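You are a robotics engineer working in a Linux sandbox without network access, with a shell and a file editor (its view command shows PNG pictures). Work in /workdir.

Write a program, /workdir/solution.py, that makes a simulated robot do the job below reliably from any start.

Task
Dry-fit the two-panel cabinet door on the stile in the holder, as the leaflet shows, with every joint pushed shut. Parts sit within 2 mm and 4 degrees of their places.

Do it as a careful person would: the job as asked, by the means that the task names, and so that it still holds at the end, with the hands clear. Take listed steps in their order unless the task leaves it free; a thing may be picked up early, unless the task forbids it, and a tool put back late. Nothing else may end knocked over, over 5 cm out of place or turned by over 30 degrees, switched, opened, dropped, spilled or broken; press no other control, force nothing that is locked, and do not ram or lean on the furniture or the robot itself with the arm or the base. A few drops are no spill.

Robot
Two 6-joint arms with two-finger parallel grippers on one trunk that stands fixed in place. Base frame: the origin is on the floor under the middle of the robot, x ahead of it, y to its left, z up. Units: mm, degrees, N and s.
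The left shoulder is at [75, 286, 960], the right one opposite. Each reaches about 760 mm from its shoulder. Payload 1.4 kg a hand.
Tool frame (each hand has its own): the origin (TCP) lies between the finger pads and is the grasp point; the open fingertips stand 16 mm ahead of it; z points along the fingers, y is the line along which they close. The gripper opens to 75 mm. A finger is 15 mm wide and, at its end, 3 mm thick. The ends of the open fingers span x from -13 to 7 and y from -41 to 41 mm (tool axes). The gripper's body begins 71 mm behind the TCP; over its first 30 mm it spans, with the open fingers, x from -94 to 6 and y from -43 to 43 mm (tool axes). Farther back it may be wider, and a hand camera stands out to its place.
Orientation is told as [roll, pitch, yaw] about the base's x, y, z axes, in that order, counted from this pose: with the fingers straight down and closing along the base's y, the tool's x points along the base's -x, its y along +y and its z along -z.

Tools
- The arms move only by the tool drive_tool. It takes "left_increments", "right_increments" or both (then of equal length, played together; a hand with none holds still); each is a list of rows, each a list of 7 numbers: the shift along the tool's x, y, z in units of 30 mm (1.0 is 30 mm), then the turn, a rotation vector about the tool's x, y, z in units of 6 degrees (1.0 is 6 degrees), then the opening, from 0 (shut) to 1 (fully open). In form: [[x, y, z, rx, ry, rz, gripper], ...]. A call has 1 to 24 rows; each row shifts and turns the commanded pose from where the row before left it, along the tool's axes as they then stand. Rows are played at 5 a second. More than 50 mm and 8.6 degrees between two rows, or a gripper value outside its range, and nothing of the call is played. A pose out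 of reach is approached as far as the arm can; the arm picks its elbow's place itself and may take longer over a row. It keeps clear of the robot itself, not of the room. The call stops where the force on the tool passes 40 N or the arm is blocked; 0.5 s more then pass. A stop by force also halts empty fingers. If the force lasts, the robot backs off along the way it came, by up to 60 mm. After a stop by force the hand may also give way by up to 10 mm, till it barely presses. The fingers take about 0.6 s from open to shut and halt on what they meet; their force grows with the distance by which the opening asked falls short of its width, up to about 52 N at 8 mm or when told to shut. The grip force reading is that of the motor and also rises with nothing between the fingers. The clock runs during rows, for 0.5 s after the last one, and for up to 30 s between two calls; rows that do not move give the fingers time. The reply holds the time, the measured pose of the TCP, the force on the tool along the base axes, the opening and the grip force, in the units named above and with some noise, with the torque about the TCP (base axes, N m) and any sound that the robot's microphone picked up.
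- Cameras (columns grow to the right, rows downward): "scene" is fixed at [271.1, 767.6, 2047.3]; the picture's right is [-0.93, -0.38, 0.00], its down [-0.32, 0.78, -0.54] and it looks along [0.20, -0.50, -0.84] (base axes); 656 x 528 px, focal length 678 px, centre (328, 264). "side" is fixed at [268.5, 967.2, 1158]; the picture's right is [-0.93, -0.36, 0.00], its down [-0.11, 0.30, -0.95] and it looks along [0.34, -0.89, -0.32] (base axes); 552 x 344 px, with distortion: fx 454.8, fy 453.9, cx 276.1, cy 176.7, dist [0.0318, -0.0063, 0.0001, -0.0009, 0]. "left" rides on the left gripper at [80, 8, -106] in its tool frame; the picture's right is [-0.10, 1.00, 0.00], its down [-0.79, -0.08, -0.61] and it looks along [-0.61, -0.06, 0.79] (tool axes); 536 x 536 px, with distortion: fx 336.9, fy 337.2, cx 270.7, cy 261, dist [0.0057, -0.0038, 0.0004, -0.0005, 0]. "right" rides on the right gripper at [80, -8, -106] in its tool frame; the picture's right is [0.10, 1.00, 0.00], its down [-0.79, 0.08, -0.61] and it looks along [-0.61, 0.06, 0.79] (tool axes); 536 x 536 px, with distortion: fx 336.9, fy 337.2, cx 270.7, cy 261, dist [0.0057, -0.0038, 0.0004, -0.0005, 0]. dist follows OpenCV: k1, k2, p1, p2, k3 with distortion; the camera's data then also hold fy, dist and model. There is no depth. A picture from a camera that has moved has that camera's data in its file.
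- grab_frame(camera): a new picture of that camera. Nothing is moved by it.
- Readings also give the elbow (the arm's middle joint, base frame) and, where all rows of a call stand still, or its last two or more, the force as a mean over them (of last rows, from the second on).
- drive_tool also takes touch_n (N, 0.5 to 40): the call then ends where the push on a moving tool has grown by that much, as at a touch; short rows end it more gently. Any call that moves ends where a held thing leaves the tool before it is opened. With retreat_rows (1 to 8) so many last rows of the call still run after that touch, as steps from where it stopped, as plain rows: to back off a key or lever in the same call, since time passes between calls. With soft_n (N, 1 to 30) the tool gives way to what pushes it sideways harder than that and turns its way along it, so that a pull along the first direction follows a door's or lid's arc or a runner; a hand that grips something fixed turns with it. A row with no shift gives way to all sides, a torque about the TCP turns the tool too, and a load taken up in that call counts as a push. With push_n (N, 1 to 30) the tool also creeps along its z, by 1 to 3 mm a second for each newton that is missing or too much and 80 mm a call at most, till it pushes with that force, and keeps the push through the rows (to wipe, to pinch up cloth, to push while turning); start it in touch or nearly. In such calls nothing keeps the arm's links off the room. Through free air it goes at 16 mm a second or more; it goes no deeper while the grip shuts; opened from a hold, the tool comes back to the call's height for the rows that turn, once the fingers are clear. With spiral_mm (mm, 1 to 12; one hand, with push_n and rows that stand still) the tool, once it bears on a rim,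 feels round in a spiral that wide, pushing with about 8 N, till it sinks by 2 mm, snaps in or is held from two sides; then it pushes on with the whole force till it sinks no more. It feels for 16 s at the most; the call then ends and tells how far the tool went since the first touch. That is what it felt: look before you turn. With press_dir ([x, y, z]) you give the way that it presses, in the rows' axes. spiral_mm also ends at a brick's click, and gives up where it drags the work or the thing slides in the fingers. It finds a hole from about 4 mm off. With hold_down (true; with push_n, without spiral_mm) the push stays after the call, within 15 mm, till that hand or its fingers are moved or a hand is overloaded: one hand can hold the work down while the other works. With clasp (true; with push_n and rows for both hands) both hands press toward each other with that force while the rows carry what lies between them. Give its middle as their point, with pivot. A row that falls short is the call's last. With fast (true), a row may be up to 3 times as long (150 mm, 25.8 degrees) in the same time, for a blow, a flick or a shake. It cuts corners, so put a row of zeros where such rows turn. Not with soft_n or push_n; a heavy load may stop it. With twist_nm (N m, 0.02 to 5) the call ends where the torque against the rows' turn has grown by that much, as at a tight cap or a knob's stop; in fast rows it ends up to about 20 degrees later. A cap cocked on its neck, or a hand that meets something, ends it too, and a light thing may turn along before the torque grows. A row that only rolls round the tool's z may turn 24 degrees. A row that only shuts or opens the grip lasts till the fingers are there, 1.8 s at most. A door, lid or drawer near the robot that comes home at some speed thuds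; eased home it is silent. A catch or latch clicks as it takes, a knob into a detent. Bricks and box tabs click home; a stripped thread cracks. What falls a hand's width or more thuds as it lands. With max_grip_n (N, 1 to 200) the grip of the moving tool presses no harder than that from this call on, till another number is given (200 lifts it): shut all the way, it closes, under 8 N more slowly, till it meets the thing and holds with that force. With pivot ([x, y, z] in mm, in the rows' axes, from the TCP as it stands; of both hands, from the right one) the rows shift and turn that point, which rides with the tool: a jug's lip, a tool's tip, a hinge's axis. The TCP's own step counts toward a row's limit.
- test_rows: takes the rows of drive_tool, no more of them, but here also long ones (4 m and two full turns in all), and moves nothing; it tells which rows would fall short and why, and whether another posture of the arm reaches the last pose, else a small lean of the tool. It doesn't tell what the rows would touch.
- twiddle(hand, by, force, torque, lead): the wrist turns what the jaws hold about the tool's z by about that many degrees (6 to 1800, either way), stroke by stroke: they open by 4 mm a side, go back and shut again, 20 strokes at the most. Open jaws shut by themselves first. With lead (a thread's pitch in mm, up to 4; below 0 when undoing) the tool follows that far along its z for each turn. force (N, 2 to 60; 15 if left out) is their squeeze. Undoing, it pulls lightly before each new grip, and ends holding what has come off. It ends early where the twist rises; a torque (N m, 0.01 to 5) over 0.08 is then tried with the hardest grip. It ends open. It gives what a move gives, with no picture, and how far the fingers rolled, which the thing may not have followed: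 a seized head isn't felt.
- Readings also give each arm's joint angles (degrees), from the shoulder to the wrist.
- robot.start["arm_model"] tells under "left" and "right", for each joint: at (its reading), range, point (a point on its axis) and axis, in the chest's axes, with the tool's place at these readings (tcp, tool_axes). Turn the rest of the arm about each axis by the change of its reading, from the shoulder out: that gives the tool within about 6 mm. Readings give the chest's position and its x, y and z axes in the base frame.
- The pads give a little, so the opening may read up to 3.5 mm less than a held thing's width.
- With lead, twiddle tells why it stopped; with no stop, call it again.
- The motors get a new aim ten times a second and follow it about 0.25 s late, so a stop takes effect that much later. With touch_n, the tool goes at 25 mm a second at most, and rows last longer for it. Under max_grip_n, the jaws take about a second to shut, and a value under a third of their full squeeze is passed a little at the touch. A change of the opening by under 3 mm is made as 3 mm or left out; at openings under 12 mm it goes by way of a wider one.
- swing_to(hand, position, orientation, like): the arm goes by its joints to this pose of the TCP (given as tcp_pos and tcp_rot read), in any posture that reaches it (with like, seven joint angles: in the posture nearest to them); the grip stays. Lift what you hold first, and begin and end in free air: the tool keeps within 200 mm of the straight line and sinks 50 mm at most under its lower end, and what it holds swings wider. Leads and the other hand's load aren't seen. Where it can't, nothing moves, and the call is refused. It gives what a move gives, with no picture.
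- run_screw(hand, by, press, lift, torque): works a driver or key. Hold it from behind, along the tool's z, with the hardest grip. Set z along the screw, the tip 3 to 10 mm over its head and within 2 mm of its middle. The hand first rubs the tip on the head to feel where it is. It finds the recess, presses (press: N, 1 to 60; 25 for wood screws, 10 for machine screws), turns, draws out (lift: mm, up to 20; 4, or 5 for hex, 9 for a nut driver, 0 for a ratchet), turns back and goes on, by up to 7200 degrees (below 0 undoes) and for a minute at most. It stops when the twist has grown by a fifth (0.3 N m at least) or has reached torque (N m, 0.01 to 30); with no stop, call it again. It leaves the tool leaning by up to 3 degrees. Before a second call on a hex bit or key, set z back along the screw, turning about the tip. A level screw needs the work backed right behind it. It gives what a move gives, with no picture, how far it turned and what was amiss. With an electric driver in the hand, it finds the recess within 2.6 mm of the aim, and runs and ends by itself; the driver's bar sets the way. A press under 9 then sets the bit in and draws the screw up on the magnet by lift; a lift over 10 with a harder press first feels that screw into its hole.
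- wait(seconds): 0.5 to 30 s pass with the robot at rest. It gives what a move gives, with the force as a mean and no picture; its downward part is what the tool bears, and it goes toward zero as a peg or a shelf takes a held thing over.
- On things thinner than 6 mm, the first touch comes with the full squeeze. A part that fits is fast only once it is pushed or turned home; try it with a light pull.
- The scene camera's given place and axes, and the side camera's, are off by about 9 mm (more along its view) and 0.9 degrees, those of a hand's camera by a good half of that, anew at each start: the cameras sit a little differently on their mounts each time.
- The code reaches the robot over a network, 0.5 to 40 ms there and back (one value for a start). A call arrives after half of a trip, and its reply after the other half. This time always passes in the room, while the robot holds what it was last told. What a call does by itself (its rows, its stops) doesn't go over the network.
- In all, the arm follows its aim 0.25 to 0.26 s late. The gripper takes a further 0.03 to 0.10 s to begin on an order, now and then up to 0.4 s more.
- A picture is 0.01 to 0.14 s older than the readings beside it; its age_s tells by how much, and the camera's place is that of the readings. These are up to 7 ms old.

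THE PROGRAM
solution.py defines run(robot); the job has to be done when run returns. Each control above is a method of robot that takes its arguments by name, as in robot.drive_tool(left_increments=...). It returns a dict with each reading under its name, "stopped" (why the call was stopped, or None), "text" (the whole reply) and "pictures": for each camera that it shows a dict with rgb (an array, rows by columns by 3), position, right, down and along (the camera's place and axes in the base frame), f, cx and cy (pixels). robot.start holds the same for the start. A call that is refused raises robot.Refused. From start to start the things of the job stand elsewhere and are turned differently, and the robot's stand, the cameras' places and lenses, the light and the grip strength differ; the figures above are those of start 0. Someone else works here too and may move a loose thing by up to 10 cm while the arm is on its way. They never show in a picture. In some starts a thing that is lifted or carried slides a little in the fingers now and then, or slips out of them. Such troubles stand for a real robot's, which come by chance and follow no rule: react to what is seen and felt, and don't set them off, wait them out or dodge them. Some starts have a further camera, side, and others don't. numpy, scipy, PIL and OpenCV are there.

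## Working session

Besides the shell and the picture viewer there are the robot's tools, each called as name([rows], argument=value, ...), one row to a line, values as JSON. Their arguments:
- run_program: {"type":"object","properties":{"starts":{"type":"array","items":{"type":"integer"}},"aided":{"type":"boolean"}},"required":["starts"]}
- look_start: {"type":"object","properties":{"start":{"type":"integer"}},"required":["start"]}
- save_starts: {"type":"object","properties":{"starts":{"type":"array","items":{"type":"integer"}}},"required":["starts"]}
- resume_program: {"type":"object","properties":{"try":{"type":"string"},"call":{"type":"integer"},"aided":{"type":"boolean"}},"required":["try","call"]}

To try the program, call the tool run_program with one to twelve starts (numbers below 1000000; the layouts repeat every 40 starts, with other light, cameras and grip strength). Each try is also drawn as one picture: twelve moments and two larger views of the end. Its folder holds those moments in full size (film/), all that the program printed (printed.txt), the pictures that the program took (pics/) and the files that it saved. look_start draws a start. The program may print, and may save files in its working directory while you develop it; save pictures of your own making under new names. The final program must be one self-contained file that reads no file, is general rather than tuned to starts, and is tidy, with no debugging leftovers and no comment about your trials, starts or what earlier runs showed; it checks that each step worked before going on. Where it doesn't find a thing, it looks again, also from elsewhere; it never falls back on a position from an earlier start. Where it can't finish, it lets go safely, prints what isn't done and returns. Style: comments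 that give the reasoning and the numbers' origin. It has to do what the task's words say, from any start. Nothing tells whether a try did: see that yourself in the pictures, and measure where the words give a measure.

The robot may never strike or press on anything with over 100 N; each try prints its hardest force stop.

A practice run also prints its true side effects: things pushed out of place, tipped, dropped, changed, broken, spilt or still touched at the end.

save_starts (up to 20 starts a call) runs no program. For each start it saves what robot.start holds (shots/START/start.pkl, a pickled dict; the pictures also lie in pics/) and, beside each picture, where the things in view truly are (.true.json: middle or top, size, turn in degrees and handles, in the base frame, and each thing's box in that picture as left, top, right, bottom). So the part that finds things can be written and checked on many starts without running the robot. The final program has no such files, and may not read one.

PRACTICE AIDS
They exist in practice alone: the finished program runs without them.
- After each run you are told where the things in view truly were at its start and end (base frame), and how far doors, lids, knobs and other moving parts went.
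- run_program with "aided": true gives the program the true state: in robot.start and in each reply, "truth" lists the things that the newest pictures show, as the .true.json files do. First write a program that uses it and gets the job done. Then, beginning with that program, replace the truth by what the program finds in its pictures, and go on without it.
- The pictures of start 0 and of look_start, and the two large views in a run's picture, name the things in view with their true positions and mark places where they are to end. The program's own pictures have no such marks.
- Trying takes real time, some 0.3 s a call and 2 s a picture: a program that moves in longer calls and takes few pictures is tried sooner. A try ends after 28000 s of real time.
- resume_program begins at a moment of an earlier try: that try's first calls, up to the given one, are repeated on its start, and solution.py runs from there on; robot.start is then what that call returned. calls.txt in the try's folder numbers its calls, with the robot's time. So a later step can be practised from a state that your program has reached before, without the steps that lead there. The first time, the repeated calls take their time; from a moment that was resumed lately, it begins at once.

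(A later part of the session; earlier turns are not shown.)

```bash
cd /workdir && cat src/i_skills.py
```

```text
# ---------------------------------------------------------------------------
# Taking a part, and passing it from hand to hand
# ---------------------------------------------------------------------------

def clamp(arm, part, width):
    """Shuts the jaws and, if they close on the part, notes how it must now lie between them."""
    before = part.T
    arm.jaws(0)
    if not -4.5 < arm.width - width < 2.5:
        raise Setback(f"the jaws did not close on the {part.name}")
    arm.other.held, part.carrier, part.examined, part.jammed = None, None, False, False
    arm.held, arm.grasp, arm.gripped, arm.failures = part, squared(inv(before) @ arm.tool()), width, 0


def glance(cell, arm):
    """The hand's own camera mostly tells well enough how a part lies in its jaws."""
    fit = cell.look([arm], [cell.in_jaws(arm)], 20)
    arm.held.examined = fit.support([arm.held])[0] > GOOD


def check_grip(cell, arm):
    """The other hand looks at a held part from the side, as it may have slid far in the jaws."""
    part, results = arm.held, []
    with contextlib.suppress(NoWay):
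        gap = cell.gaps(arm, arm.q)
        arm.move(shift(-25 * (8 < gap < 40), 0, 40 * (gap < 40)) @ arm.tool())
    with contextlib.suppress(NoWay):
        cell.watch(arm.other, apply(part.T, part.shape.vertices), across=arm.tool()[:3, ::2].T,
                   ranges=(260, 340, 420))
    views, grasp = [cell.view(hand) for hand in cell.arms], arm.grasp
    for x, z, angle in zip(*grid(*[(0, -30, 30)] * 3)):
        arm.grasp = tipped(grasp, grasp[:3, 1], angle) @ shift(x, 0, z)
        if (np.abs(apply(arm.grasp, PINCH)) < part.shape.half + 10).all():
            fit = Fit(views, [part], cell.bodies, [cell.in_jaws(arm, 12, 12)]
                      + [in_space(view, 1.5, 0.4) for view in views], 45)
            results.append((fit.evidence([part]), inv(part.T) @ arm.tool()))
            good = fit.support()[0] > GOOD + 0.1
            fit.place(0 * fit.x)
            if good:
                break
    arm.grasp = max(results, key=lambda result: result[0], default=(0, grasp))[1]
    say('check grip', np.array([e for e, _ in results]), log6(inv(grasp) @ arm.grasp))
    part.examined = cell.look(cell.arms, [cell.in_jaws(arm)], 12, views).found
    if not part.examined:
        arm.grasp = grasp
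        arm.carry()


def close_in(cell, arm, goal, approach, freedoms, least=0.38):
    """Brings the fingers to a goal in two stages, each after a look; trays show only faintly."""
    for stop, mm, reach in ((approach - 21, 8, 30), (0, 2, 10)):
        cell.locate([arm], freedoms(mm), reach, least)
        off = log6(inv(goal()) @ arm.tool())[:3]
        if norm(off[:2]) > 3:
            arm.move(goal() @ shift(z=off[2]))
        arm.settle(goal() @ shift(z=-stop))


def take(cell, plan, part):
    arm, grasp = plan.arm, plan.grasp

    def goal():
        return plan.approach.pose(arm, part, grasp)

    cell.park(arm.other)
    arm.jaws(plan.approach.opening(grasp.width))
    cell.travel(arm, goal() @ shift(z=-grasp.approach))
    cell.group(part)[0].examined = False        # until the close look has borne it out
    close_in(cell, arm, goal, grasp.approach, lambda mm: cell.loose(part, mm))
    cell.group(part)[0].examined = True
    lifted = shift(z=part.kind.lift) @ goal()
    clamp(arm, part, grasp.width)
    say('clamped', arm.width, log6(inv(grasp.T) @ arm.grasp))
    arm.move(lifted)
    glance(cell, arm)
    say('lifted', part.examined, part.T[:3, 3], part.T[:3, 0], part.T[:3, 2], [t for t in true(cell, part.name) if norm(t[0] - part.T[:3, 3]) < 60])


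def hand_over(cell, plan, part):
    giver, taker, taken = plan.arm, plan.arm.other, plan.taken
    if ball_gap(giver.balls(giver.solve(plan.meeting @ giver.grasp)[0]), ARM_RADII,
                taker.balls(), ARM_RADII) < 60:
        cell.park(taker)
    cell.travel(giver, plan.meeting @ giver.grasp)
    taker.jaws(min(taken.width + 16, OPEN))
    cell.travel(taker, part.T @ taken.T @ shift(z=-taken.approach))
    close_in(cell, taker, lambda: part.T @ taken.T, taken.approach,
             lambda mm: [in_space(part, mm, mm / 2)], 0.56)
    clamp(taker, part, taken.width)
    draw_back(giver, part)
    glance(cell, taker)


def put_down(cell, arm):
    """Lays the held part on a free spot of the bench, as flat as the grasp allows."""
    part, count = arm.held, 3000
    R = (rz(cell.rng.uniform(0, 360, count)) @ rx(15 * cell.rng.integers(24, size=count))
         @ ry(90 * cell.rng.integers(4, size=count)))
    places = cell.holder.T[:3, 3] + cell.rng.uniform((-190, -500, 0), (100, 500, 0), (count, 3))
    places[:, 2] = TABLE + np.abs(R[:, 2]) @ part.shape.half
    T = pose(R, places)
    q, leeway = arm.solve(np.array([T, shift(z=30) @ T]) @ arm.grasp)
    i = np.flatnonzero(leeway.min(0) > 5)
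    room = body_gap(apply(T[i], part.kind.balls), part.kind.radii, cell.obstacles(part), bench=False)
    gap = body_gap(arm.balls(q[0, i], arm.width + 14), ARM_RADII, cell.obstacles(part))
    cost = places[i, 2] / 5 - room / 20 + cramp(np.minimum(gap, room - 8), leeway.min(0)[i])
    if not np.isfinite(cost).any():
        raise Setback(f"there is no room to put the {part.name} down")
    goal = T[i[cost.argmin()]] @ arm.grasp
    cell.park(arm.other)
    cell.travel(arm, shift(z=30) @ goal)
    arm.move(shift(z=-2) @ goal, speed=4)
    arm.held, part.examined = None, False
    arm.relax()
    draw_back(arm, part)


def draw_back(arm, part):
    arm.jaws(arm.width + 15)
    arm.move(arm.tool() @ shift(z=-part.kind.way_out(arm.grasp) - 3))


def trailings(cell, part):
    """Ways to drag a part by a spot near its end: their cost, the spot's track and the part's new pose.

    It trails like a cart whose axle is a quarter of its length from the other end. It is the
    easier to grip the more it points at a shoulder, as the hand can then come at it aslant.
    """
    start, half, long = part.T, part.shape.half.max(), part.shape.half.argmax()
    top = apply(start, part.shape.vertices)[:, 2].max()
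    for end, angle, length in itertools.product((-1, 1), range(-120, 121, 20), (40, 70, 100, 140, 190)):
        lever, way = end * start[:3, long] * (1, 1, 0), np.linspace(0, length, 6)
        spot, steps = np.append((start[:3, 3] + 0.75 * half * lever)[:2], top), np.outer(way, rz(angle) @ lever)
        left = 2 * np.arctan(np.tan(angle * DEG / 2) * np.exp(-way / (1.25 * half))) / DEG
        places = pose(EYE, steps) @ about(spot, rz(angle - left)) @ start
        # It may brush the holder, which is screwed down.
        room = np.minimum(*(body_gap(apply(places, part.kind.balls), part.kind.radii, things, bench=False) + more
                            for things, more in ((cell.obstacles(part, cell.holder), 0), ([cell.holder], 14))))
        if room.min() >= min(room[0] - 3, 6) and places[-1, 0, 3] > cell.centre[0] - 190:
            part.T = places[-1]
            line = apply(part.T, np.outer(np.linspace(-half, half, 5), EYE[long]))
            far = norm(np.abs(line[:, :2]) - (60, 300)).min()
            cost = min(pick_cost(cell, part), 5) + max(far - 560, 0) / 50 + length / 200
            part.T = start
            yield cost, spot + steps, places[-1]


def lowest_tip(R):
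    """The point of the shut fingertips that bears when the hand is so turned.

    It is set a little short, as the tips' end holds better on a narrow top than their flank.
    """
    tip = corners((-4.5, -2.5, 16), (3.5, 2.5, 16))
    low = np.exp(-(R @ tip.T)[..., 2, :] / 0.5)
    return (low / low.sum(-1, keepdims=True)) @ tip


def draw_near(cell, part):
    """Drags a part that no hand can grip, with the shut fingertips bearing on its top."""
    heading, pitch, roll = grid(range(-60, 61, 15), range(0, 71, 10), range(-90, 91, 45))
    R, things = rz(heading) @ ry(-pitch) @ DOWN @ rz(roll), cell.obstacles(part)
    for _, track, place in sorted(trailings(cell, part), key=lambda option: option[0]):
        hands = pose(R, track[:, None] - (R @ lowest_tip(R)[..., None])[..., 0])
        poses = np.array([*shift(z=35) @ hands[::5], *shift(z=-10) @ hands[[0, 2, 5]]])
        costs = [strain(arm, poses, 0, things) + pitch / 70 + np.abs(roll) / 300 for arm in cell.arms]
        if np.min(costs) < 1.8:
            break
    else:
        raise NoWay(f"no hand reaches the {part.name}")
    arm, hand = np.unravel_index(np.argmin(costs), np.shape(costs))
    arm, hands, start = cell.arms[arm], hands[:, hand], part.T
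    say('draw near', arm.name, track[0], track[-1], pitch[hand], log6(place))
    cell.park(arm.other)
    cell.shut(arm)
    cell.travel(arm, shift(z=35) @ hands[0])
    part.examined = False
    cell.locate([arm], cell.loose(part, 8), 30, 0.38)
    hands = part.T @ inv(start) @ hands
    arm.settle(shift(z=4) @ hands[0])
    # The tips hold better than the bench does, so the harder they bear the surer they drag.
    arm.move(hands[0], speed=3, force=-4 * Z, point=16 * Z)
    arm.through(list(arm.solve(hands[1:])[0]), 6, force=2 * unit(track[-1] - track[0]) - 4 * Z, point=16 * Z)
    part.T = place
    arm.move(shift(z=35) @ hands[-1])


# ---------------------------------------------------------------------------
# Sliding the stand round where no hand gets in line with its panels, and back again
# ---------------------------------------------------------------------------

GRIP_RADIUS = 75.0      # of the stand's friction on the bench: 50 if spread evenly, 90 at the corners
IN_PLACE = 0.85         # of the 50 mm and 30 degrees that the stand may end out of place
# Grips on a panel's upright edges, deep enough to hold when they come at a slant.
HANDLES = np.array([flip @ T for flip in HALF_TURNS[:2] for T, _, _ in
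                    grips(1, [(42, 0, z) for z in (0, 30, 58)], fan(-X, 1, (-6, -20, -35)), 3)])


class Stroke:
    """A push with the shut fingertips along `way` at a spot on the stand's side, in the stand's frame.

    The stand turns about a fixed pivot through the poses `path`, and the hand turns with it.
    """

    TIPS = np.array([0, 0, 14.0])

    def __init__(self, spot, way, length):
        self.spot, self.way, self.length, lever = spot, way, length, np.cross(spot, way)[2]
        pivot, angle = np.cross(Z, way) * GRIP_RADIUS ** 2 / lever, length * lever / (GRIP_RADIUS ** 2 + lever ** 2)
        self.path = about(pivot, rz(np.linspace(0, angle / DEG, 5)))

    def short_of(self, hand):
        return shift(*-22 * self.way) @ hand

    def choose_hand(self, cell, stand):
        """The cost of this push, with the arm and the hand's pose that are best for it."""
        group = cell.group(stand)
        others, places = cell.obstacles(*group), stand.T @ self.path
        heading, dip, roll = grid(np.arctan2(self.way[1], self.way[0]) / DEG + np.arange(-45, 46, 15),
                                  (25, 35, 45, 60, 75), range(-90, 91, 45))
        R = rz(heading) @ ry(dip - 90) @ DOWN @ rz(roll)
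        hands = pose(R, self.spot - R @ self.TIPS)
        start = stand.T @ self.short_of(hands)
        pushing = np.array([*(places[::2, None] @ hands), places[-1] @ hands @ shift(z=-40)])
        costs = [strain(arm, np.array([start @ shift(z=-40), start]), 0, others + group)
                 + strain(arm, pushing, 0, others) for arm in cell.arms]
        arm, hand = np.unravel_index(np.argmin(costs), np.shape(costs))
        return np.min(costs) if slides_freely(places, others) else np.inf, cell.arms[arm], hands[hand]

    def play(self, cell, stand, arm, hand):
        cell.park(arm.other)
        cell.shut(arm)
        cell.travel(arm, stand.T @ self.short_of(hand) @ shift(z=-40))
        stand.examined = False
        close_in(cell, arm, lambda: stand.T @ self.short_of(hand), 40, lambda mm: cell.loose(stand, mm))
        places = stand.T @ self.path
        # It takes about 1 N to slide the empty stand.
        arm.through(list(arm.solve(places @ hand)[0]), 6, point=self.TIPS, force=places[2, :3, :3] @ self.way)
        slide_to(cell, stand, places[-1])
        say('stroke', self.length, log6(stand.T), log6(inv(stand.T @ hand) @ arm.tool()))
        arm.move(shift(*-8 * stand.T[:3, :3] @ self.way) @ arm.tool() @ shift(z=-35))


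STROKES = [Stroke(STAND.half * (side * EYE[axis] + end * EYE[1 - axis]) + 4 * Z, rz(slant) @ EYE[axis] * -side,
                  length) for axis, side, end, slant, length in itertools.product(
                      (0, 1), (-1, 1), (-0.8, -0.5, -0.2, 0.2, 0.5, 0.8), (-15, 0, 15), (15, 25, 38, 52, 70))]


def displacement(home, T):
    way = log6(inv(home) @ T)
    return np.maximum(norm(way[..., :2]) / 50, np.abs((way[..., 5] + 90) % 180 - 90) / 30)


def stand_room(places, others):
    rim = np.column_stack(grid(np.linspace(-65, 65, 6), np.linspace(-40, 40, 4), [0]))
    return body_gap(apply(places, rim), np.full(len(rim), 12), others, bench=False)


def slides_freely(places, others):
    room = stand_room(places, others)
    return room.min() >= min(room[0], 6)


def slide_to(cell, stand, T):
    """Notes that the stand has slid to about T; it has to be looked at again."""
    level = pose(rz(np.arctan2(T[1, 0], T[0, 0]) / DEG), (*T[:2, 3], stand.T[2, 3]))
    motion, stand.examined = level @ inv(stand.T), False
    for body in cell.group(stand):
        body.T = motion @ body.T


def plan_drag(cell, stand, home):
    """An arm, a panel and a handle on it, the slant at which that is reached, and the stand's new place."""
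    group = cell.group(stand)
    others, slants = cell.obstacles(*group), np.arange(-60, 61, 7.5)
    x, y, angle = cell.rng.normal((-18, 0, 0), (26, 20, 30), (1500, 3)).T
    places = shift(x, y) @ home @ pose(rz(angle))
    places = places[stand_room(places, others) > 8]
    handles = np.array([inv(stand.T) @ upward(panel.T) @ HANDLES for panel in group[1:]])
    held = {arm: strain(arm, places[None, :, None, None] @ handles, 26, others) for arm in cell.arms}
    # A place is good if all panels are easy to take there, and it is near the old one, or else one
    # push away from the robot brings the stand back.
    pushed = displacement(home, places[:, None] @ np.array([stroke.path[-1] for stroke in STROKES]))
    pushed[places[:, 0, :3] @ np.array([stroke.way for stroke in STROKES]).T < 0.6] = np.inf
    out = displacement(home, places)
    worth = np.minimum(*held.values()).min(2).sum(1) + np.where(
        out < IN_PLACE - 0.05, 0.2 * out, 0.3 + 0.1 * out + np.maximum(pushed.min(1) - 0.5, 0))
    options = []
    for arm in cell.arms:
        first = tipped(stand.T @ handles, Z, slants[:, None, None, None])
        costs = (strain(arm, np.array([first, first @ shift(z=-42)]), 48, cell.obstacles())
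                 + (slants[:, None, None] / 90) ** 2 + HANDLES[:, 2, 3] / 600)      # high up, it tips
        for s, p, h in np.argwhere(np.isfinite(costs)):
            way = log6(inv(first[s, p, h]) @ places @ handles[p, h])
            total = costs[s, p, h] + worth + held[arm][:, p, h] / 2 + norm(way * (1, 1, 1, 2, 2, 2)) / 800
            options += [(total[n], arm, p, h, slants[s], first[s, p, h], way[n]) for n in cheapest(total, 6)]
    for cost, arm, p, h, slant, first, way in sorted(options, key=lambda option: option[0])[:300]:
        path = first @ exp6(np.linspace(0, way, 5))
        swept = np.vstack([tipped(stand.T @ handles[p, h], Z, np.linspace(0, slant, 4)[:, None]), path])
        if slides_freely(swept @ inv(handles[p, h]), others) and np.isfinite(strain(arm, path[:, None], 6, others)):
            say('drag %.2f' % cost, arm.name, p, log6(HANDLES[h]), slant, log6(inv(home) @ path[-1] @ inv(handles[p, h])))
            return arm, group[1 + p], HANDLES[h], slant, path[-1] @ inv(handles[p, h])
    raise NoWay("the stand cannot be slid round")


def bring_round(cell, stand):
    """Pinches a panel's edge at a slant, which turns the stand into line, and drags it by that."""
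    arm, panel, handle, slant, place = plan_drag(cell, stand, cell.displaced.setdefault(stand, stand.T))

    def goal():
        return tipped(upward(panel.T) @ handle, Z, slant)

    cell.park(arm.other)
    arm.jaws(48)
    cell.travel(arm, goal() @ shift(z=-42))
    stand.examined = False
    close_in(cell, arm, goal, 42, lambda mm: cell.loose(panel, mm))
    grip = inv(stand.T) @ upward(panel.T) @ handle
    for opening in (30, 22, 14, 0):
        arm.jaws(opening)
        say('pinch', arm.width, arm.force)
    if abs(arm.width - 5) > 3:
        raise Setback("the jaws did not close on the panel")
    try:
        way = (place @ grip - arm.tool())[:3, 3] * (1, 1, 0)
        arm.move(place @ grip, speed=6, force=way / max(norm(way), 15) * 2)     # 2 N slide it
        arm.relax()
    finally:
        slide_to(cell, stand, arm.tool() @ inv(grip))
    say('dragged', log6(inv(place) @ stand.T), arm.force)
    arm.jaws(26)
    arm.move(arm.tool() @ shift(z=-42))


def push_toward(cell, stand, home):
    """Plays the stroke that leaves the stand nearest to its place."""
    best, choice = np.inf, None
    for stroke in STROKES:
        left = displacement(home, stand.T @ stroke.path[-1]) + stroke.length / 300
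        if left < min(best, displacement(home, stand.T)):
            cost, arm, hand = stroke.choose_hand(cell, stand)
            if left + cost / 2 < best:
                best, choice = left + cost / 2, (stroke, arm, hand)
    if not choice:
        raise NoWay("no hand reaches where the stand has to be pushed")
    stroke, arm, hand = choice
    say('poke', '%.2f' % best, arm.name, stroke.length, stroke.way, stroke.spot, log6(hand))
    stroke.play(cell, stand, arm, hand)


def put_back(cell):
    for stand, home in cell.displaced.items():
        for _ in range(5):
            survey(cell)
            if stand not in cell.bodies:
                raise Setback("the stand is not found")
            say('put back', '%.2f' % displacement(home, stand.T), log6(inv(home) @ stand.T))
            if displacement(home, stand.T) < IN_PLACE:
                break
            push_toward(cell, stand, home)
        else:
            raise Setback("the stand does not go back to its place")
```

```bash
cd /workdir && cat src/j_fitting.py
```

```text
# ---------------------------------------------------------------------------
# Putting a part into its seat, and pushing it home
# ---------------------------------------------------------------------------

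SHUT = 0.9                              # a joint with a smaller gap (mm) is taken as shut
NEARLY = 1.4                            # the last pushes on the upper stile shut such a gap below
FORCES = (18, 27, 35, 41)               # push fits take up to about 25 N; the robot stops at 40
FLANK = np.array([5.4, 0, 2])           # on the straight side of the shut fingers
# What the pictures cannot resolve is searched for, a little way along and across the door.
SEARCH = ((0, 0), (0, 0), (0, 1.5), (0, -1.5), (1.5, 0), (-1.5, 0))
FEELING = (0, 2.2, -2.2, 4.4, -4.4)     # a groove catches a panel's edge from 1.9 mm off
DAB = 7.5                               # how far a panel is set in: its bevel takes 4 mm


class NoGroove(Setback):
    """A panel's corner has not found its groove."""


def look_at_joint(cell, freedom, least=0.42):
    """Both hand cameras look, so that neither has to judge a distance along its line of sight."""
    standing = cell.door and cell.door[0] not in freedom.members
    return cell.locate(cell.arms, [freedom] + (cell.rocking() if standing else []), 16, least)


def lower_edge(arm, way):
    """The two ends of the held part's lower edge, in the tool's frame."""
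    half, up = way.seat.kind.shape.half, np.sign(way.seat.T[2, 2])
    return apply(inv(way.flip @ arm.grasp), [(s * half[0], 0, -half[2] * up) for s in (-1, 1)])


def line_up(cell, arm, way, offset):
    """Brings the part's lower edge to just above where it goes in."""
    seat = way.seat
    beyond = seat.kind.shape.half[1] * 0.65 if seat.wedge else 0
    for height in (7, 4, 4, 4, 4):
        views = look_at_joint(cell, cell.in_jaws(arm))
        if height == 7 and seat.kind.lopsided and groove_contrast(cell, views, arm.held) < -0.06:
            arm.grasp = TWIST @ arm.grasp
            arm.carry()
            raise Setback(f"the {arm.held.name} has its groove on the other side")
        goal = shift(*offset) @ way.tool(arm.grasp, seat.entry + height, way.tilt, beyond)
        ends = lower_edge(arm, way)
        off = apply(arm.tool(), ends) - apply(goal, ends)
        say('line', height, off.ravel())
        if height == 4 and norm(off[:, :2]).max() < 1.0 and np.abs(off[:, 2]).max() < 3:
            return
        arm.settle(goal, 0.8, points=ends)


def entered(cell, arm, seat, depth, within=8):
    """Looks whether the held part is so deep in its seat at both ends; beside it, it is 13 mm off."""
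    look_at_joint(cell, cell.in_jaws(arm))
    misses = seat.misses(arm.held.T)
    say('entered', misses.ravel(), arm.force, np.array([cell.lean(r) for r in seat.rails]))
    return misses[:, 2].max() < seat.entry - depth and np.abs(misses[:, :2]).max() < within


def plug_in(cell, arm, way, offset):
    """Lowers a part onto its tapered tenons; tells whether it went past their tips."""
    seat, part = way.seat, arm.held
    arm.move(shift(*offset) @ way.tool(arm.grasp, seat.entry - 3, 0), speed=3)
    say('down', seat.misses(part.T).ravel(), arm.force)
    if seat.misses(part.T)[:, 2].max() > seat.entry - 3.5:
        arm.shove(4, 6, sway=sway(seat))
    return entered(cell, arm, seat, 2)


def feel_for_groove(arm, corner, dabs, free):
    """Dabs a corner of the held panel down at one place after the other, until it sinks in."""
    for above, below in dabs:
        arm.settle(above, 0.9, 3, [corner], free)
        say('above', (apply(arm.tool(), corner) - apply(above, corner)))
        for force in (0, 1.2):          # on its bevel it needs a little push
            arm.move(below, speed=3, force=-force * Z, point=corner)
            sunk = DAB + (apply(below, corner) - apply(arm.tool(), corner))[2]
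            say('dab', force, (apply(arm.tool(), corner) - apply(below, corner)), arm.force)
            if not 1.2 < sunk < 4.5:
                break
        if sunk > 3:
            return below
        arm.move(above, speed=4)
    raise NoGroove


def corners_in(cell, arm, way, offset):
    """Sets a panel's corners into their grooves one after the other, as each rail sways by itself."""
    ends, level = lower_edge(arm, way), shift(*offset) @ way.tool(arm.grasp, way.seat.entry, way.lean)
    choices = []
    for (first, second), cant in itertools.product((ends, ends[::-1]), (7, 4.5, 0)):
        low = apply(level, first)
        along = unit(apply(level, second) - low)
        canted = tipped(level, np.cross(along, Z), cant, low)
        cost = strain(arm, shift(z=[[4], [-DAB]]) @ canted, arm.width, cell.obstacles(arm.held))[0]
        choices.append((min(cost, 2) - cant / 7, first, second, low, along, canted))
    _, first, second, low, along, canted = min(choices, key=lambda choice: choice[0])
    say('cant', np.array([c[0] for c in choices]))
    # Each corner comes down a little inward, clear of the floor of its groove.
    sunk = feel_for_groove(arm, first, [shift(*(across * X + 1.8 * along)) @ shift(z=[4, -DAB]) @ canted
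                                        for across in FEELING], True)
    motion = shift(*-2.8 * along) @ sunk @ inv(canted)
    feel_for_groove(arm, second, [
        tipped(motion @ np.array([canted, level]), np.cross(along, X), across / 121 / DEG, apply(motion, low))
        for across in FEELING], False)


def slide_in(cell, arm, way, offset):
    """Lowers a panel past its bevel into both grooves, and then on as far as the hand can go."""
    seat = way.seat
    try:
        corners_in(cell, arm, way, offset)
    except NoGroove:
        return False
    if not entered(cell, arm, seat, 4 - way.lean / 15, 5):
        return False
    stages = np.split(np.linspace(seat.entry - 14, way.hold, 10), [2, 4])
    for heights in stages if way.hold < seat.entry - 14 else ():
        arm.through([arm.solve(way.tool(arm.grasp, height, 0))[0] for height in heights], 8)
        say('slid', seat.misses(arm.held.T).ravel(), arm.force)
        height = seat.misses(arm.held.T)[:, 2].max()
        if height > heights[-1] + 8:    # the hand cants it; let go, it goes on by itself
            way.hold = min(height, seat.entry - 7.5)
            arm.move(way.tool(arm.grasp, way.hold, 0), speed=3)
            return entered(cell, arm, seat, 4, 5)
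    return True


def stand_up(arm, way):
    """Rights a part that leans in the mouth of its seat, so that it slides home.

    For that the jaws open to a loose fork: it need not be in line with the part, so it gets farther.
    """
    part, upright = arm.held, way.tool(arm.grasp, way.hold, -1)
    angles, near_tip = np.arange(0, 41, 5), apply(upright, 16 * Z) - X * arm.gripped / 2
    forks = 5 + arm.gripped * np.cos(angles * DEG) + (part.kind.way_out(arm.grasp) - 10) * np.sin(angles * DEG)
    goals = (tipped(upright, unit(np.cross(upright[:3, 2], X)), angles[:, None], near_tip)
             @ shift(y=(forks - arm.gripped) / 2 * np.sign(upright[0, 1])))
    best = np.argmax(np.minimum(arm.solve(goals)[1], 10))
    arm.relax()
    arm.held, part.T = None, way.seat.T @ shift(z=way.hold) @ way.flip
    arm.jaws(forks[best])
    arm.move(goals[best], speed=3)
    say('stood up', angles[best], forks[best], log6(inv(goals[best]) @ arm.tool()))


def release(arm, way):
    """A panel drops out of the way by itself; from other parts the hand draws back."""
    part = arm.held
    if part.shape is PANEL and way.hold > way.seat.entry - 20:
        stand_up(arm, way)
    else:
        arm.relax()
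    arm.held = None
    if part.shape is PANEL:
        arm.jaws(50)
    else:
        draw_back(arm, part)


def wedge_in(cell, arm, way, offset):
    """Sets the tilted stile's foot into the holder, draws it against the blocks and rights it.

    The arm is too soft to press by overshooting, so it is told the forces: down, and to the side.
    """
    seat, ends = way.seat, lower_edge(arm, way)

    def go(stages, down, aside):
        path, _ = arm.solve(np.array([shift(*offset) @ way.tool(arm.grasp, seat.entry - depth, tilt, beyond)
                                      for depth, tilt, beyond in stages]))
        arm.through(list(path), 8, force=aside * way.toward - down * Z, point=ends.mean(0))
        say('wedge', np.array(stages[-1]), seat.misses(arm.held.T).ravel(), arm.force, arm.width)

    go([(2, way.tilt, 0.65 * seat.kind.shape.half[1])], 1, 0)
    go([(3, way.tilt, 0)], 2, 3)
    go([(4, tilt, 0) for tilt in np.linspace(way.tilt, way.lean, 4)], 1, 1.5)
    depth = min(seat.entry - way.hold, 10)
    go([(7, way.lean, 0), (depth, way.lean, 0)], *(1.5, 1) if way.lean else (0, 0))
    if not entered(cell, arm, seat, 3, 5):
        return False
    # The end blocks are lower than those at the sides, and leave a millimetre of play.
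    offset = offset * Y
    arm.settle(shift(*offset) @ way.tool(arm.grasp, seat.entry - depth, way.lean), 0.7, points=ends,
               free=False)
    if way.lean:                        # let go with both lower edges in, it rights itself
        return True
    go([(15, 0, 0), (21, 0, 0)], 0, 0)
    if not entered(cell, arm, seat, 16, 5):
        return False
    go([(seat.entry, 0, 0)], 0, 0)
    return True


def sway(seat):
    """How much a push may swing across the door: a fraction of a newton tips the rails."""
    return 0.25 if seat.rails else 1.0


def coaxing(seat, part):
    """The sideways force that frees a loose fit: toward its lower end, and against its tilt."""
    ends, up = seat.misses(part.T)[:, 2], part.T[:3, 2] * np.sign(part.T[2, 2])
    force = seat.T[:3, 0] * np.clip((ends[0] - ends[1]) / 2, -4, 4) - X * np.clip(40 * up[0], -3, 3)
    return 0 * Z if seat.joints or seat.rails else force


def push_home(cell, arm, way):
    """Pushes a gripped part down to where it is to be let go, unless it slides in the jaws."""
    seat, part, grasp = way.seat, arm.held, arm.grasp
    for count, force in enumerate(seat.pushes):
        gap = seat.misses(part.T)[:, 2].max() - way.hold
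        if gap < SHUT + count / 2 or norm(log6(inv(grasp) @ arm.grasp)[:3]) > 3.5:
            break
        arm.shove(min(gap, 14), force, aside=coaxing(seat, part), sway=sway(seat))
        say('push', force, seat.misses(part.T).ravel(), arm.force, 'give %.1f' % arm.give(arm.q))
        look_at_joint(cell, cell.in_jaws(arm, 3))
        say('   seen', seat.misses(part.T).ravel(), log6(inv(grasp) @ arm.grasp), np.array([cell.lean(r) for r in seat.rails]))
    # A rail can swivel on its tenon; it is left square, for the panels' sake. Others are left upright.
    if seat.rails and abs(cell.lean(seat.rails[0])) > 1.5:
        arm.move(seat.upright @ inv(seat.T) @ arm.tool(), speed=3)
    askew = log6(inv(seat.T @ way.flip) @ part.T)[5] * part.T[2, 2]
    if abs(askew) > 1.2 and part.name == "rail":
        arm.move(about(part.T[:3, 3], rz(-askew)) @ arm.tool(), speed=3)
        say('square', askew, log6(inv(seat.T @ way.flip) @ part.T))


def in_seat(seat, part, mm):
    """A part in its seat can slide up and down, rock a little, and has some play."""
    half = seat.kind.shape.half
    foot = part.T @ shift(z=(10 - half[2]) * np.sign(part.T[2, 2]))
    rock = min(1.5, mm / half[0] / DEG)
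    return Freedom([part], foot, [0.5, 0.3, mm, 1.0, rock, min(1.0, 0.3 / half[0] / DEG)])


def follow_down(cell, way, part):
    """Finds a loose-fitting part that was let go: it may have slid home, part way, or not at all."""
    seat, perched = way.seat, part.T
    views = [cell.view(arm) for arm in cell.arms]
    cell.bodies.remove(part)
    cell.look(cell.arms, cell.rocking() if cell.door else (), 24, views)
    cell.bodies.append(part)
    results = []
    for height in (None, *np.arange(0, seat.misses(perched)[:, 2].max() + 4, 8)):
        part.T = perched if height is None else seat.T @ shift(z=height) @ way.flip
        fit = Fit(views, [part], cell.bodies, [in_space(part, 3, 4) if height is None
                                               else in_seat(seat, part, 3)], 12)
        results.append((fit.evidence([part]) * (0.9 if height is None else 1), part.T))
    evidence, part.T = max(results, key=lambda result: result[0])
    say('followed', np.array([e for e, _ in results]), seat.misses(part.T).ravel())
    if evidence < 0:
        cell.lose(part)
        raise Setback(f"the {part.name} is gone from its seat")


def fit_part(cell, plan, part):
    arm, way, seat = plan.arm, plan.way, plan.way.seat
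    half = seat.kind.shape.half
    mouth = seat.T[:3, 3] + Z * (seat.entry - half[2])
    cell.attend(arm, [way.tool(arm.grasp, seat.entry + 16, way.tilt), way.tool(arm.grasp, way.hold, way.lean)],
                mouth + corners((-half[0], 0, 3), (half[0], 0, 25)) @ cell.holder.T[:3, :3].T,
                part.shape is PANEL)
    insert = plug_in if seat.joints else wedge_in if seat.wedge else slide_in
    for along, across in SEARCH:
        offset = cell.holder.T[:3, :3] @ (along, across, 0)
        line_up(cell, arm, way, offset)
        above = arm.tool()
        if insert(cell, arm, way, offset):
            break
        arm.move(shift(z=above[2, 3] - arm.tool()[2, 3] + 3) @ arm.tool())
    else:
        raise Setback(f"the {part.name} does not go in")
    if not way.lean:
        with contextlib.suppress(Setback):
            push_home(cell, arm, way)
    release(arm, way)
    part.examined = True
    if not seat.joints:
        follow_down(cell, way, part)
        if seat.flip(part) is None:
            raise Setback(f"the {part.name} has not gone into its seat")
    cell.seat(seat, part, way.flip)


def press_pose(cell, arm, seat, point, force):
    """The cheapest way to set the shut fingers on a point, and the tool's point that bears."""
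    part = seat.part
    heading, pitch, roll = grid(range(-90, 91, 15), [*range(0, 76, 6), 90], range(-90, 91, 30))
    level = pitch == 90
    R = rz(heading) @ ry(-pitch) @ DOWN @ rz((roll - heading) * ~level)
    bearing = np.where(level[:, None], FLANK, lowest_tip(R))
    T = pose(R, point - (R @ bearing[..., None])[..., 0])
    q, leeway = arm.solve(np.array([shift(z=14) @ T, shift(z=-8) @ T]))
    # Closing across the door, the tips would be narrow enough to sink into a mortise.
    i = np.flatnonzero((leeway.min(0) > 8) & (np.abs(R[:, 0, 1]) < 0.75))
    gap = body_gap(arm.balls(q[1, i], 0), ARM_RADII, cell.obstacles(*cell.door))
    door = body_gap(arm.balls(q[0, i], 0), ARM_RADII, cell.door) - 10
    give = arm.give(q[1, i])
    # On a swaying, narrow edge only the level flank stays put, but it makes the arm very soft.
    skids = bool(seat.rails) * (part.shape.half[1] < 6 or force < 5) * 3 * np.abs(R[i, 0, 2])
    cost = np.full(len(T), np.inf)
    cost[i] = (np.where(level[i], 1.2, pitch[i] / 40 + skids) + np.abs(roll[i]) / 300 + give / 10
               + np.maximum(force - LONGEST_LEAD / give, 0) / 8
               + cramp(np.minimum(gap, 2 * door), leeway.min(0)[i]))
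    best = cost.argmin()
    return cost[best], T[best], bearing[best]


def lowered(seat, part, x, by):
    """Where the part is if it has gone down at x; a long one then turns about its other end."""
    if len(seat.joints) < 2 or not x:
        return shift(z=-by) @ part.T
    return part.T @ about(-x * X, ry(by / (2 * x) / DEG * np.sign(part.T[2, 2])))


def press(cell, seat, x, forces):
    """Presses on a part's top at x along it, harder and harder, until that joint has gone down.

    A door that leans is first drawn upright, by the friction of a light touch.
    """
    part = seat.part

    def spot(T=None):
        return apply(upward(part.T if T is None else T), (x, 0, part.shape.half[2]))

    def gap():
        return np.interp(x, part.shape.half[0] * np.array([-1, 1]), seat.misses(part.T)[:, 2])

    def look(mm):
        look_at_joint(cell, in_seat(seat, part, mm))
        part.T = seat.snap(part.T)

    def right_door():
        astray = (spot() - spot(seat.upright))[0]
        if seat.rails and abs(astray) > (4 if max(forces) > 1 else 1.5):
            arm.move(shift(-astray) @ arm.tool(), speed=3, force=-2 * Z, point=bearing)
            say('righted', astray)

    options = [(*press_pose(cell, arm, seat, spot(), np.median(forces)), arm) for arm in cell.arms]
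    cost, T, bearing, arm = min(options, key=lambda option: option[0])
    if np.isinf(cost):
        raise NoWay("no hand reaches where the part has to be pressed")
    start, stroke = gap(), 7 if seat.joints else 30
    cell.shut(arm)
    cell.attend(arm, [shift(z=14) @ T, T], spot() + corners((0, -25, 2), (0, 25, 20)))
    for height in (6, 3):
        look(1.5)
        T[:3, 3] = spot() - T[:3, :3] @ bearing
        arm.settle(shift(z=height) @ T, points=[bearing])
    arm.move(shift(z=-2) @ T, speed=3)
    for force in forces:
        right_door()
        before = apply(arm.tool(), bearing)[2]
        arm.shove(np.clip(gap(), 0, stroke), force, bearing, coaxing(seat, part), sway(seat))
        sunk = max(before - apply(arm.tool(), bearing)[2], 0)
        part.T = lowered(seat, part, x, np.clip(gap(), 0, sunk))
        look(1.5 + sunk / 2)
        astray = apply(arm.tool(), bearing) - spot()
        say('press', arm.name, x, force, 'give %.1f pitch %.0f sunk %.1f' % (arm.give(arm.q), angle_between(T[:3, 2], -Z), sunk), seat.misses(part.T).ravel(), astray, np.array([cell.lean(r) for r in seat.rails]))
        if gap() < max(SHUT, start - 7 if len(seat.joints) > 1 else 0) or norm(astray[:2]) > 7:
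            break
    right_door()
    arm.move(shift(z=20) @ arm.tool())


def rub_loose(cell, seat):
    """Frees a panel that hangs askew, with a corner on the ledge at the end of the stile's groove.

    Pressing would only wedge it. The fingertips bear on its face, low down, and draw it sideways.
    """
    ends = seat.misses(seat.part.T)[:, 2]
    along, across = seat.T[:3, 0] * np.sign(ends[0] - ends[1]), seat.T[:3, 1] * np.sign(seat.T[0, 1])
    spot = seat.T[:3, 3] - 36 * Z - 3 * across
    heading, dip, roll = grid(range(-30, 31, 10), (5, 15, 25, 35), range(-90, 91, 45))
    R = rz(heading) @ ry(dip - 90) @ DOWN @ rz(roll)
    hands = pose(R, spot - 16 * R[..., 2])
    costs = [strain(arm, np.array([hands @ shift(z=-45), shift(*8 * (along - across)) @ hands]), 0,
                    cell.obstacles()) + angle_between(R[..., 2], across) / 90 for arm in cell.arms]
    if np.isinf(np.min(costs)):
        raise NoWay("no hand reaches the panel's face")
    arm, hand = np.unravel_index(np.argmin(costs), np.shape(costs))
    arm, hand = cell.arms[arm], hands[hand]
    cell.shut(arm)
    cell.attend(arm, [hand @ shift(z=-45), hand], spot + corners((-20, -50, 0), (-5, 50, 90)))
    look_at_joint(cell, in_seat(seat, seat.part, 2.5))
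    arm.settle(hand @ shift(z=-6))
    for way, force in ((0, 3 * across), (10, 4 * across + 3 * along), (10, 0 * across)):
        arm.move(shift(*way * along) @ hand, speed=2, force=force, point=16 * Z)
        say('rub', arm.name, log6(inv(hand) @ arm.tool()), arm.force, true(cell, 'door panel'))
    arm.move(arm.tool() @ shift(z=-45))


def inspect(cell, seat):
    """Measures how far a part stands proud of its seat, looking from elsewhere if need be."""
    part = seat.part
    for arm in (None, *cell.arms):
        with contextlib.suppress(Setback):
            if arm:
                cell.watch(arm, apply(part.T, part.shape.vertices) + 3 * Z, fresh=[arm.q])
            look_at_joint(cell, in_seat(seat, part, 2.5), 0.65 if part.shape is STILE else 0.5)
            say('seated', seat.name, seat.misses(part.T).ravel(), np.array([cell.lean(r) for r in seat.rails]))
            if seat.flip(part) is not None:
                gaps, part.T = seat.gaps(part.T), seat.snap(part.T)
                return gaps
    cell.lose(part)
    raise Setback(f"the {part.name} is not in its seat")


def drive_home(cell, seat):
    """Presses on a part until all its joints are shut, and leaves the door upright.

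    Tells the widest gap that is left. A panel has 3 mm of room under the upper stile. That stile
    stands 150 mm above where the door leans from, so it may lean by about a degree only.
    """
    last = seat is cell.seats[-1]
    allowed = 2.5 if seat.kind is PANEL_KIND else SHUT if last else NEARLY
    for count in range(1 + 3 * max(len(seat.joints), 1)):
        gaps = inspect(cell, seat)
        if seat.kind is PANEL_KIND and np.ptp(gaps) > 4:
            rub_loose(cell, seat)
        elif gaps.max() > allowed and not seat.joints:
            press(cell, seat, 0, (3, 5, 8))
        elif gaps.max() > allowed:
            # Pressed at an end, a stile may just see-saw about a tight joint in its middle.
            joint = 1 if last and count % 2 == 0 and gaps[1] > 2 else gaps.argmax()
            press(cell, seat, seat.joints[joint], FORCES)
        elif seat.rails and abs(np.mean([*map(cell.lean, seat.rails)])) > (1.0 if last else ASKEW):
            press(cell, seat, 0, [1])
        else:
            return gaps.max()
    return inspect(cell, seat).max()
```

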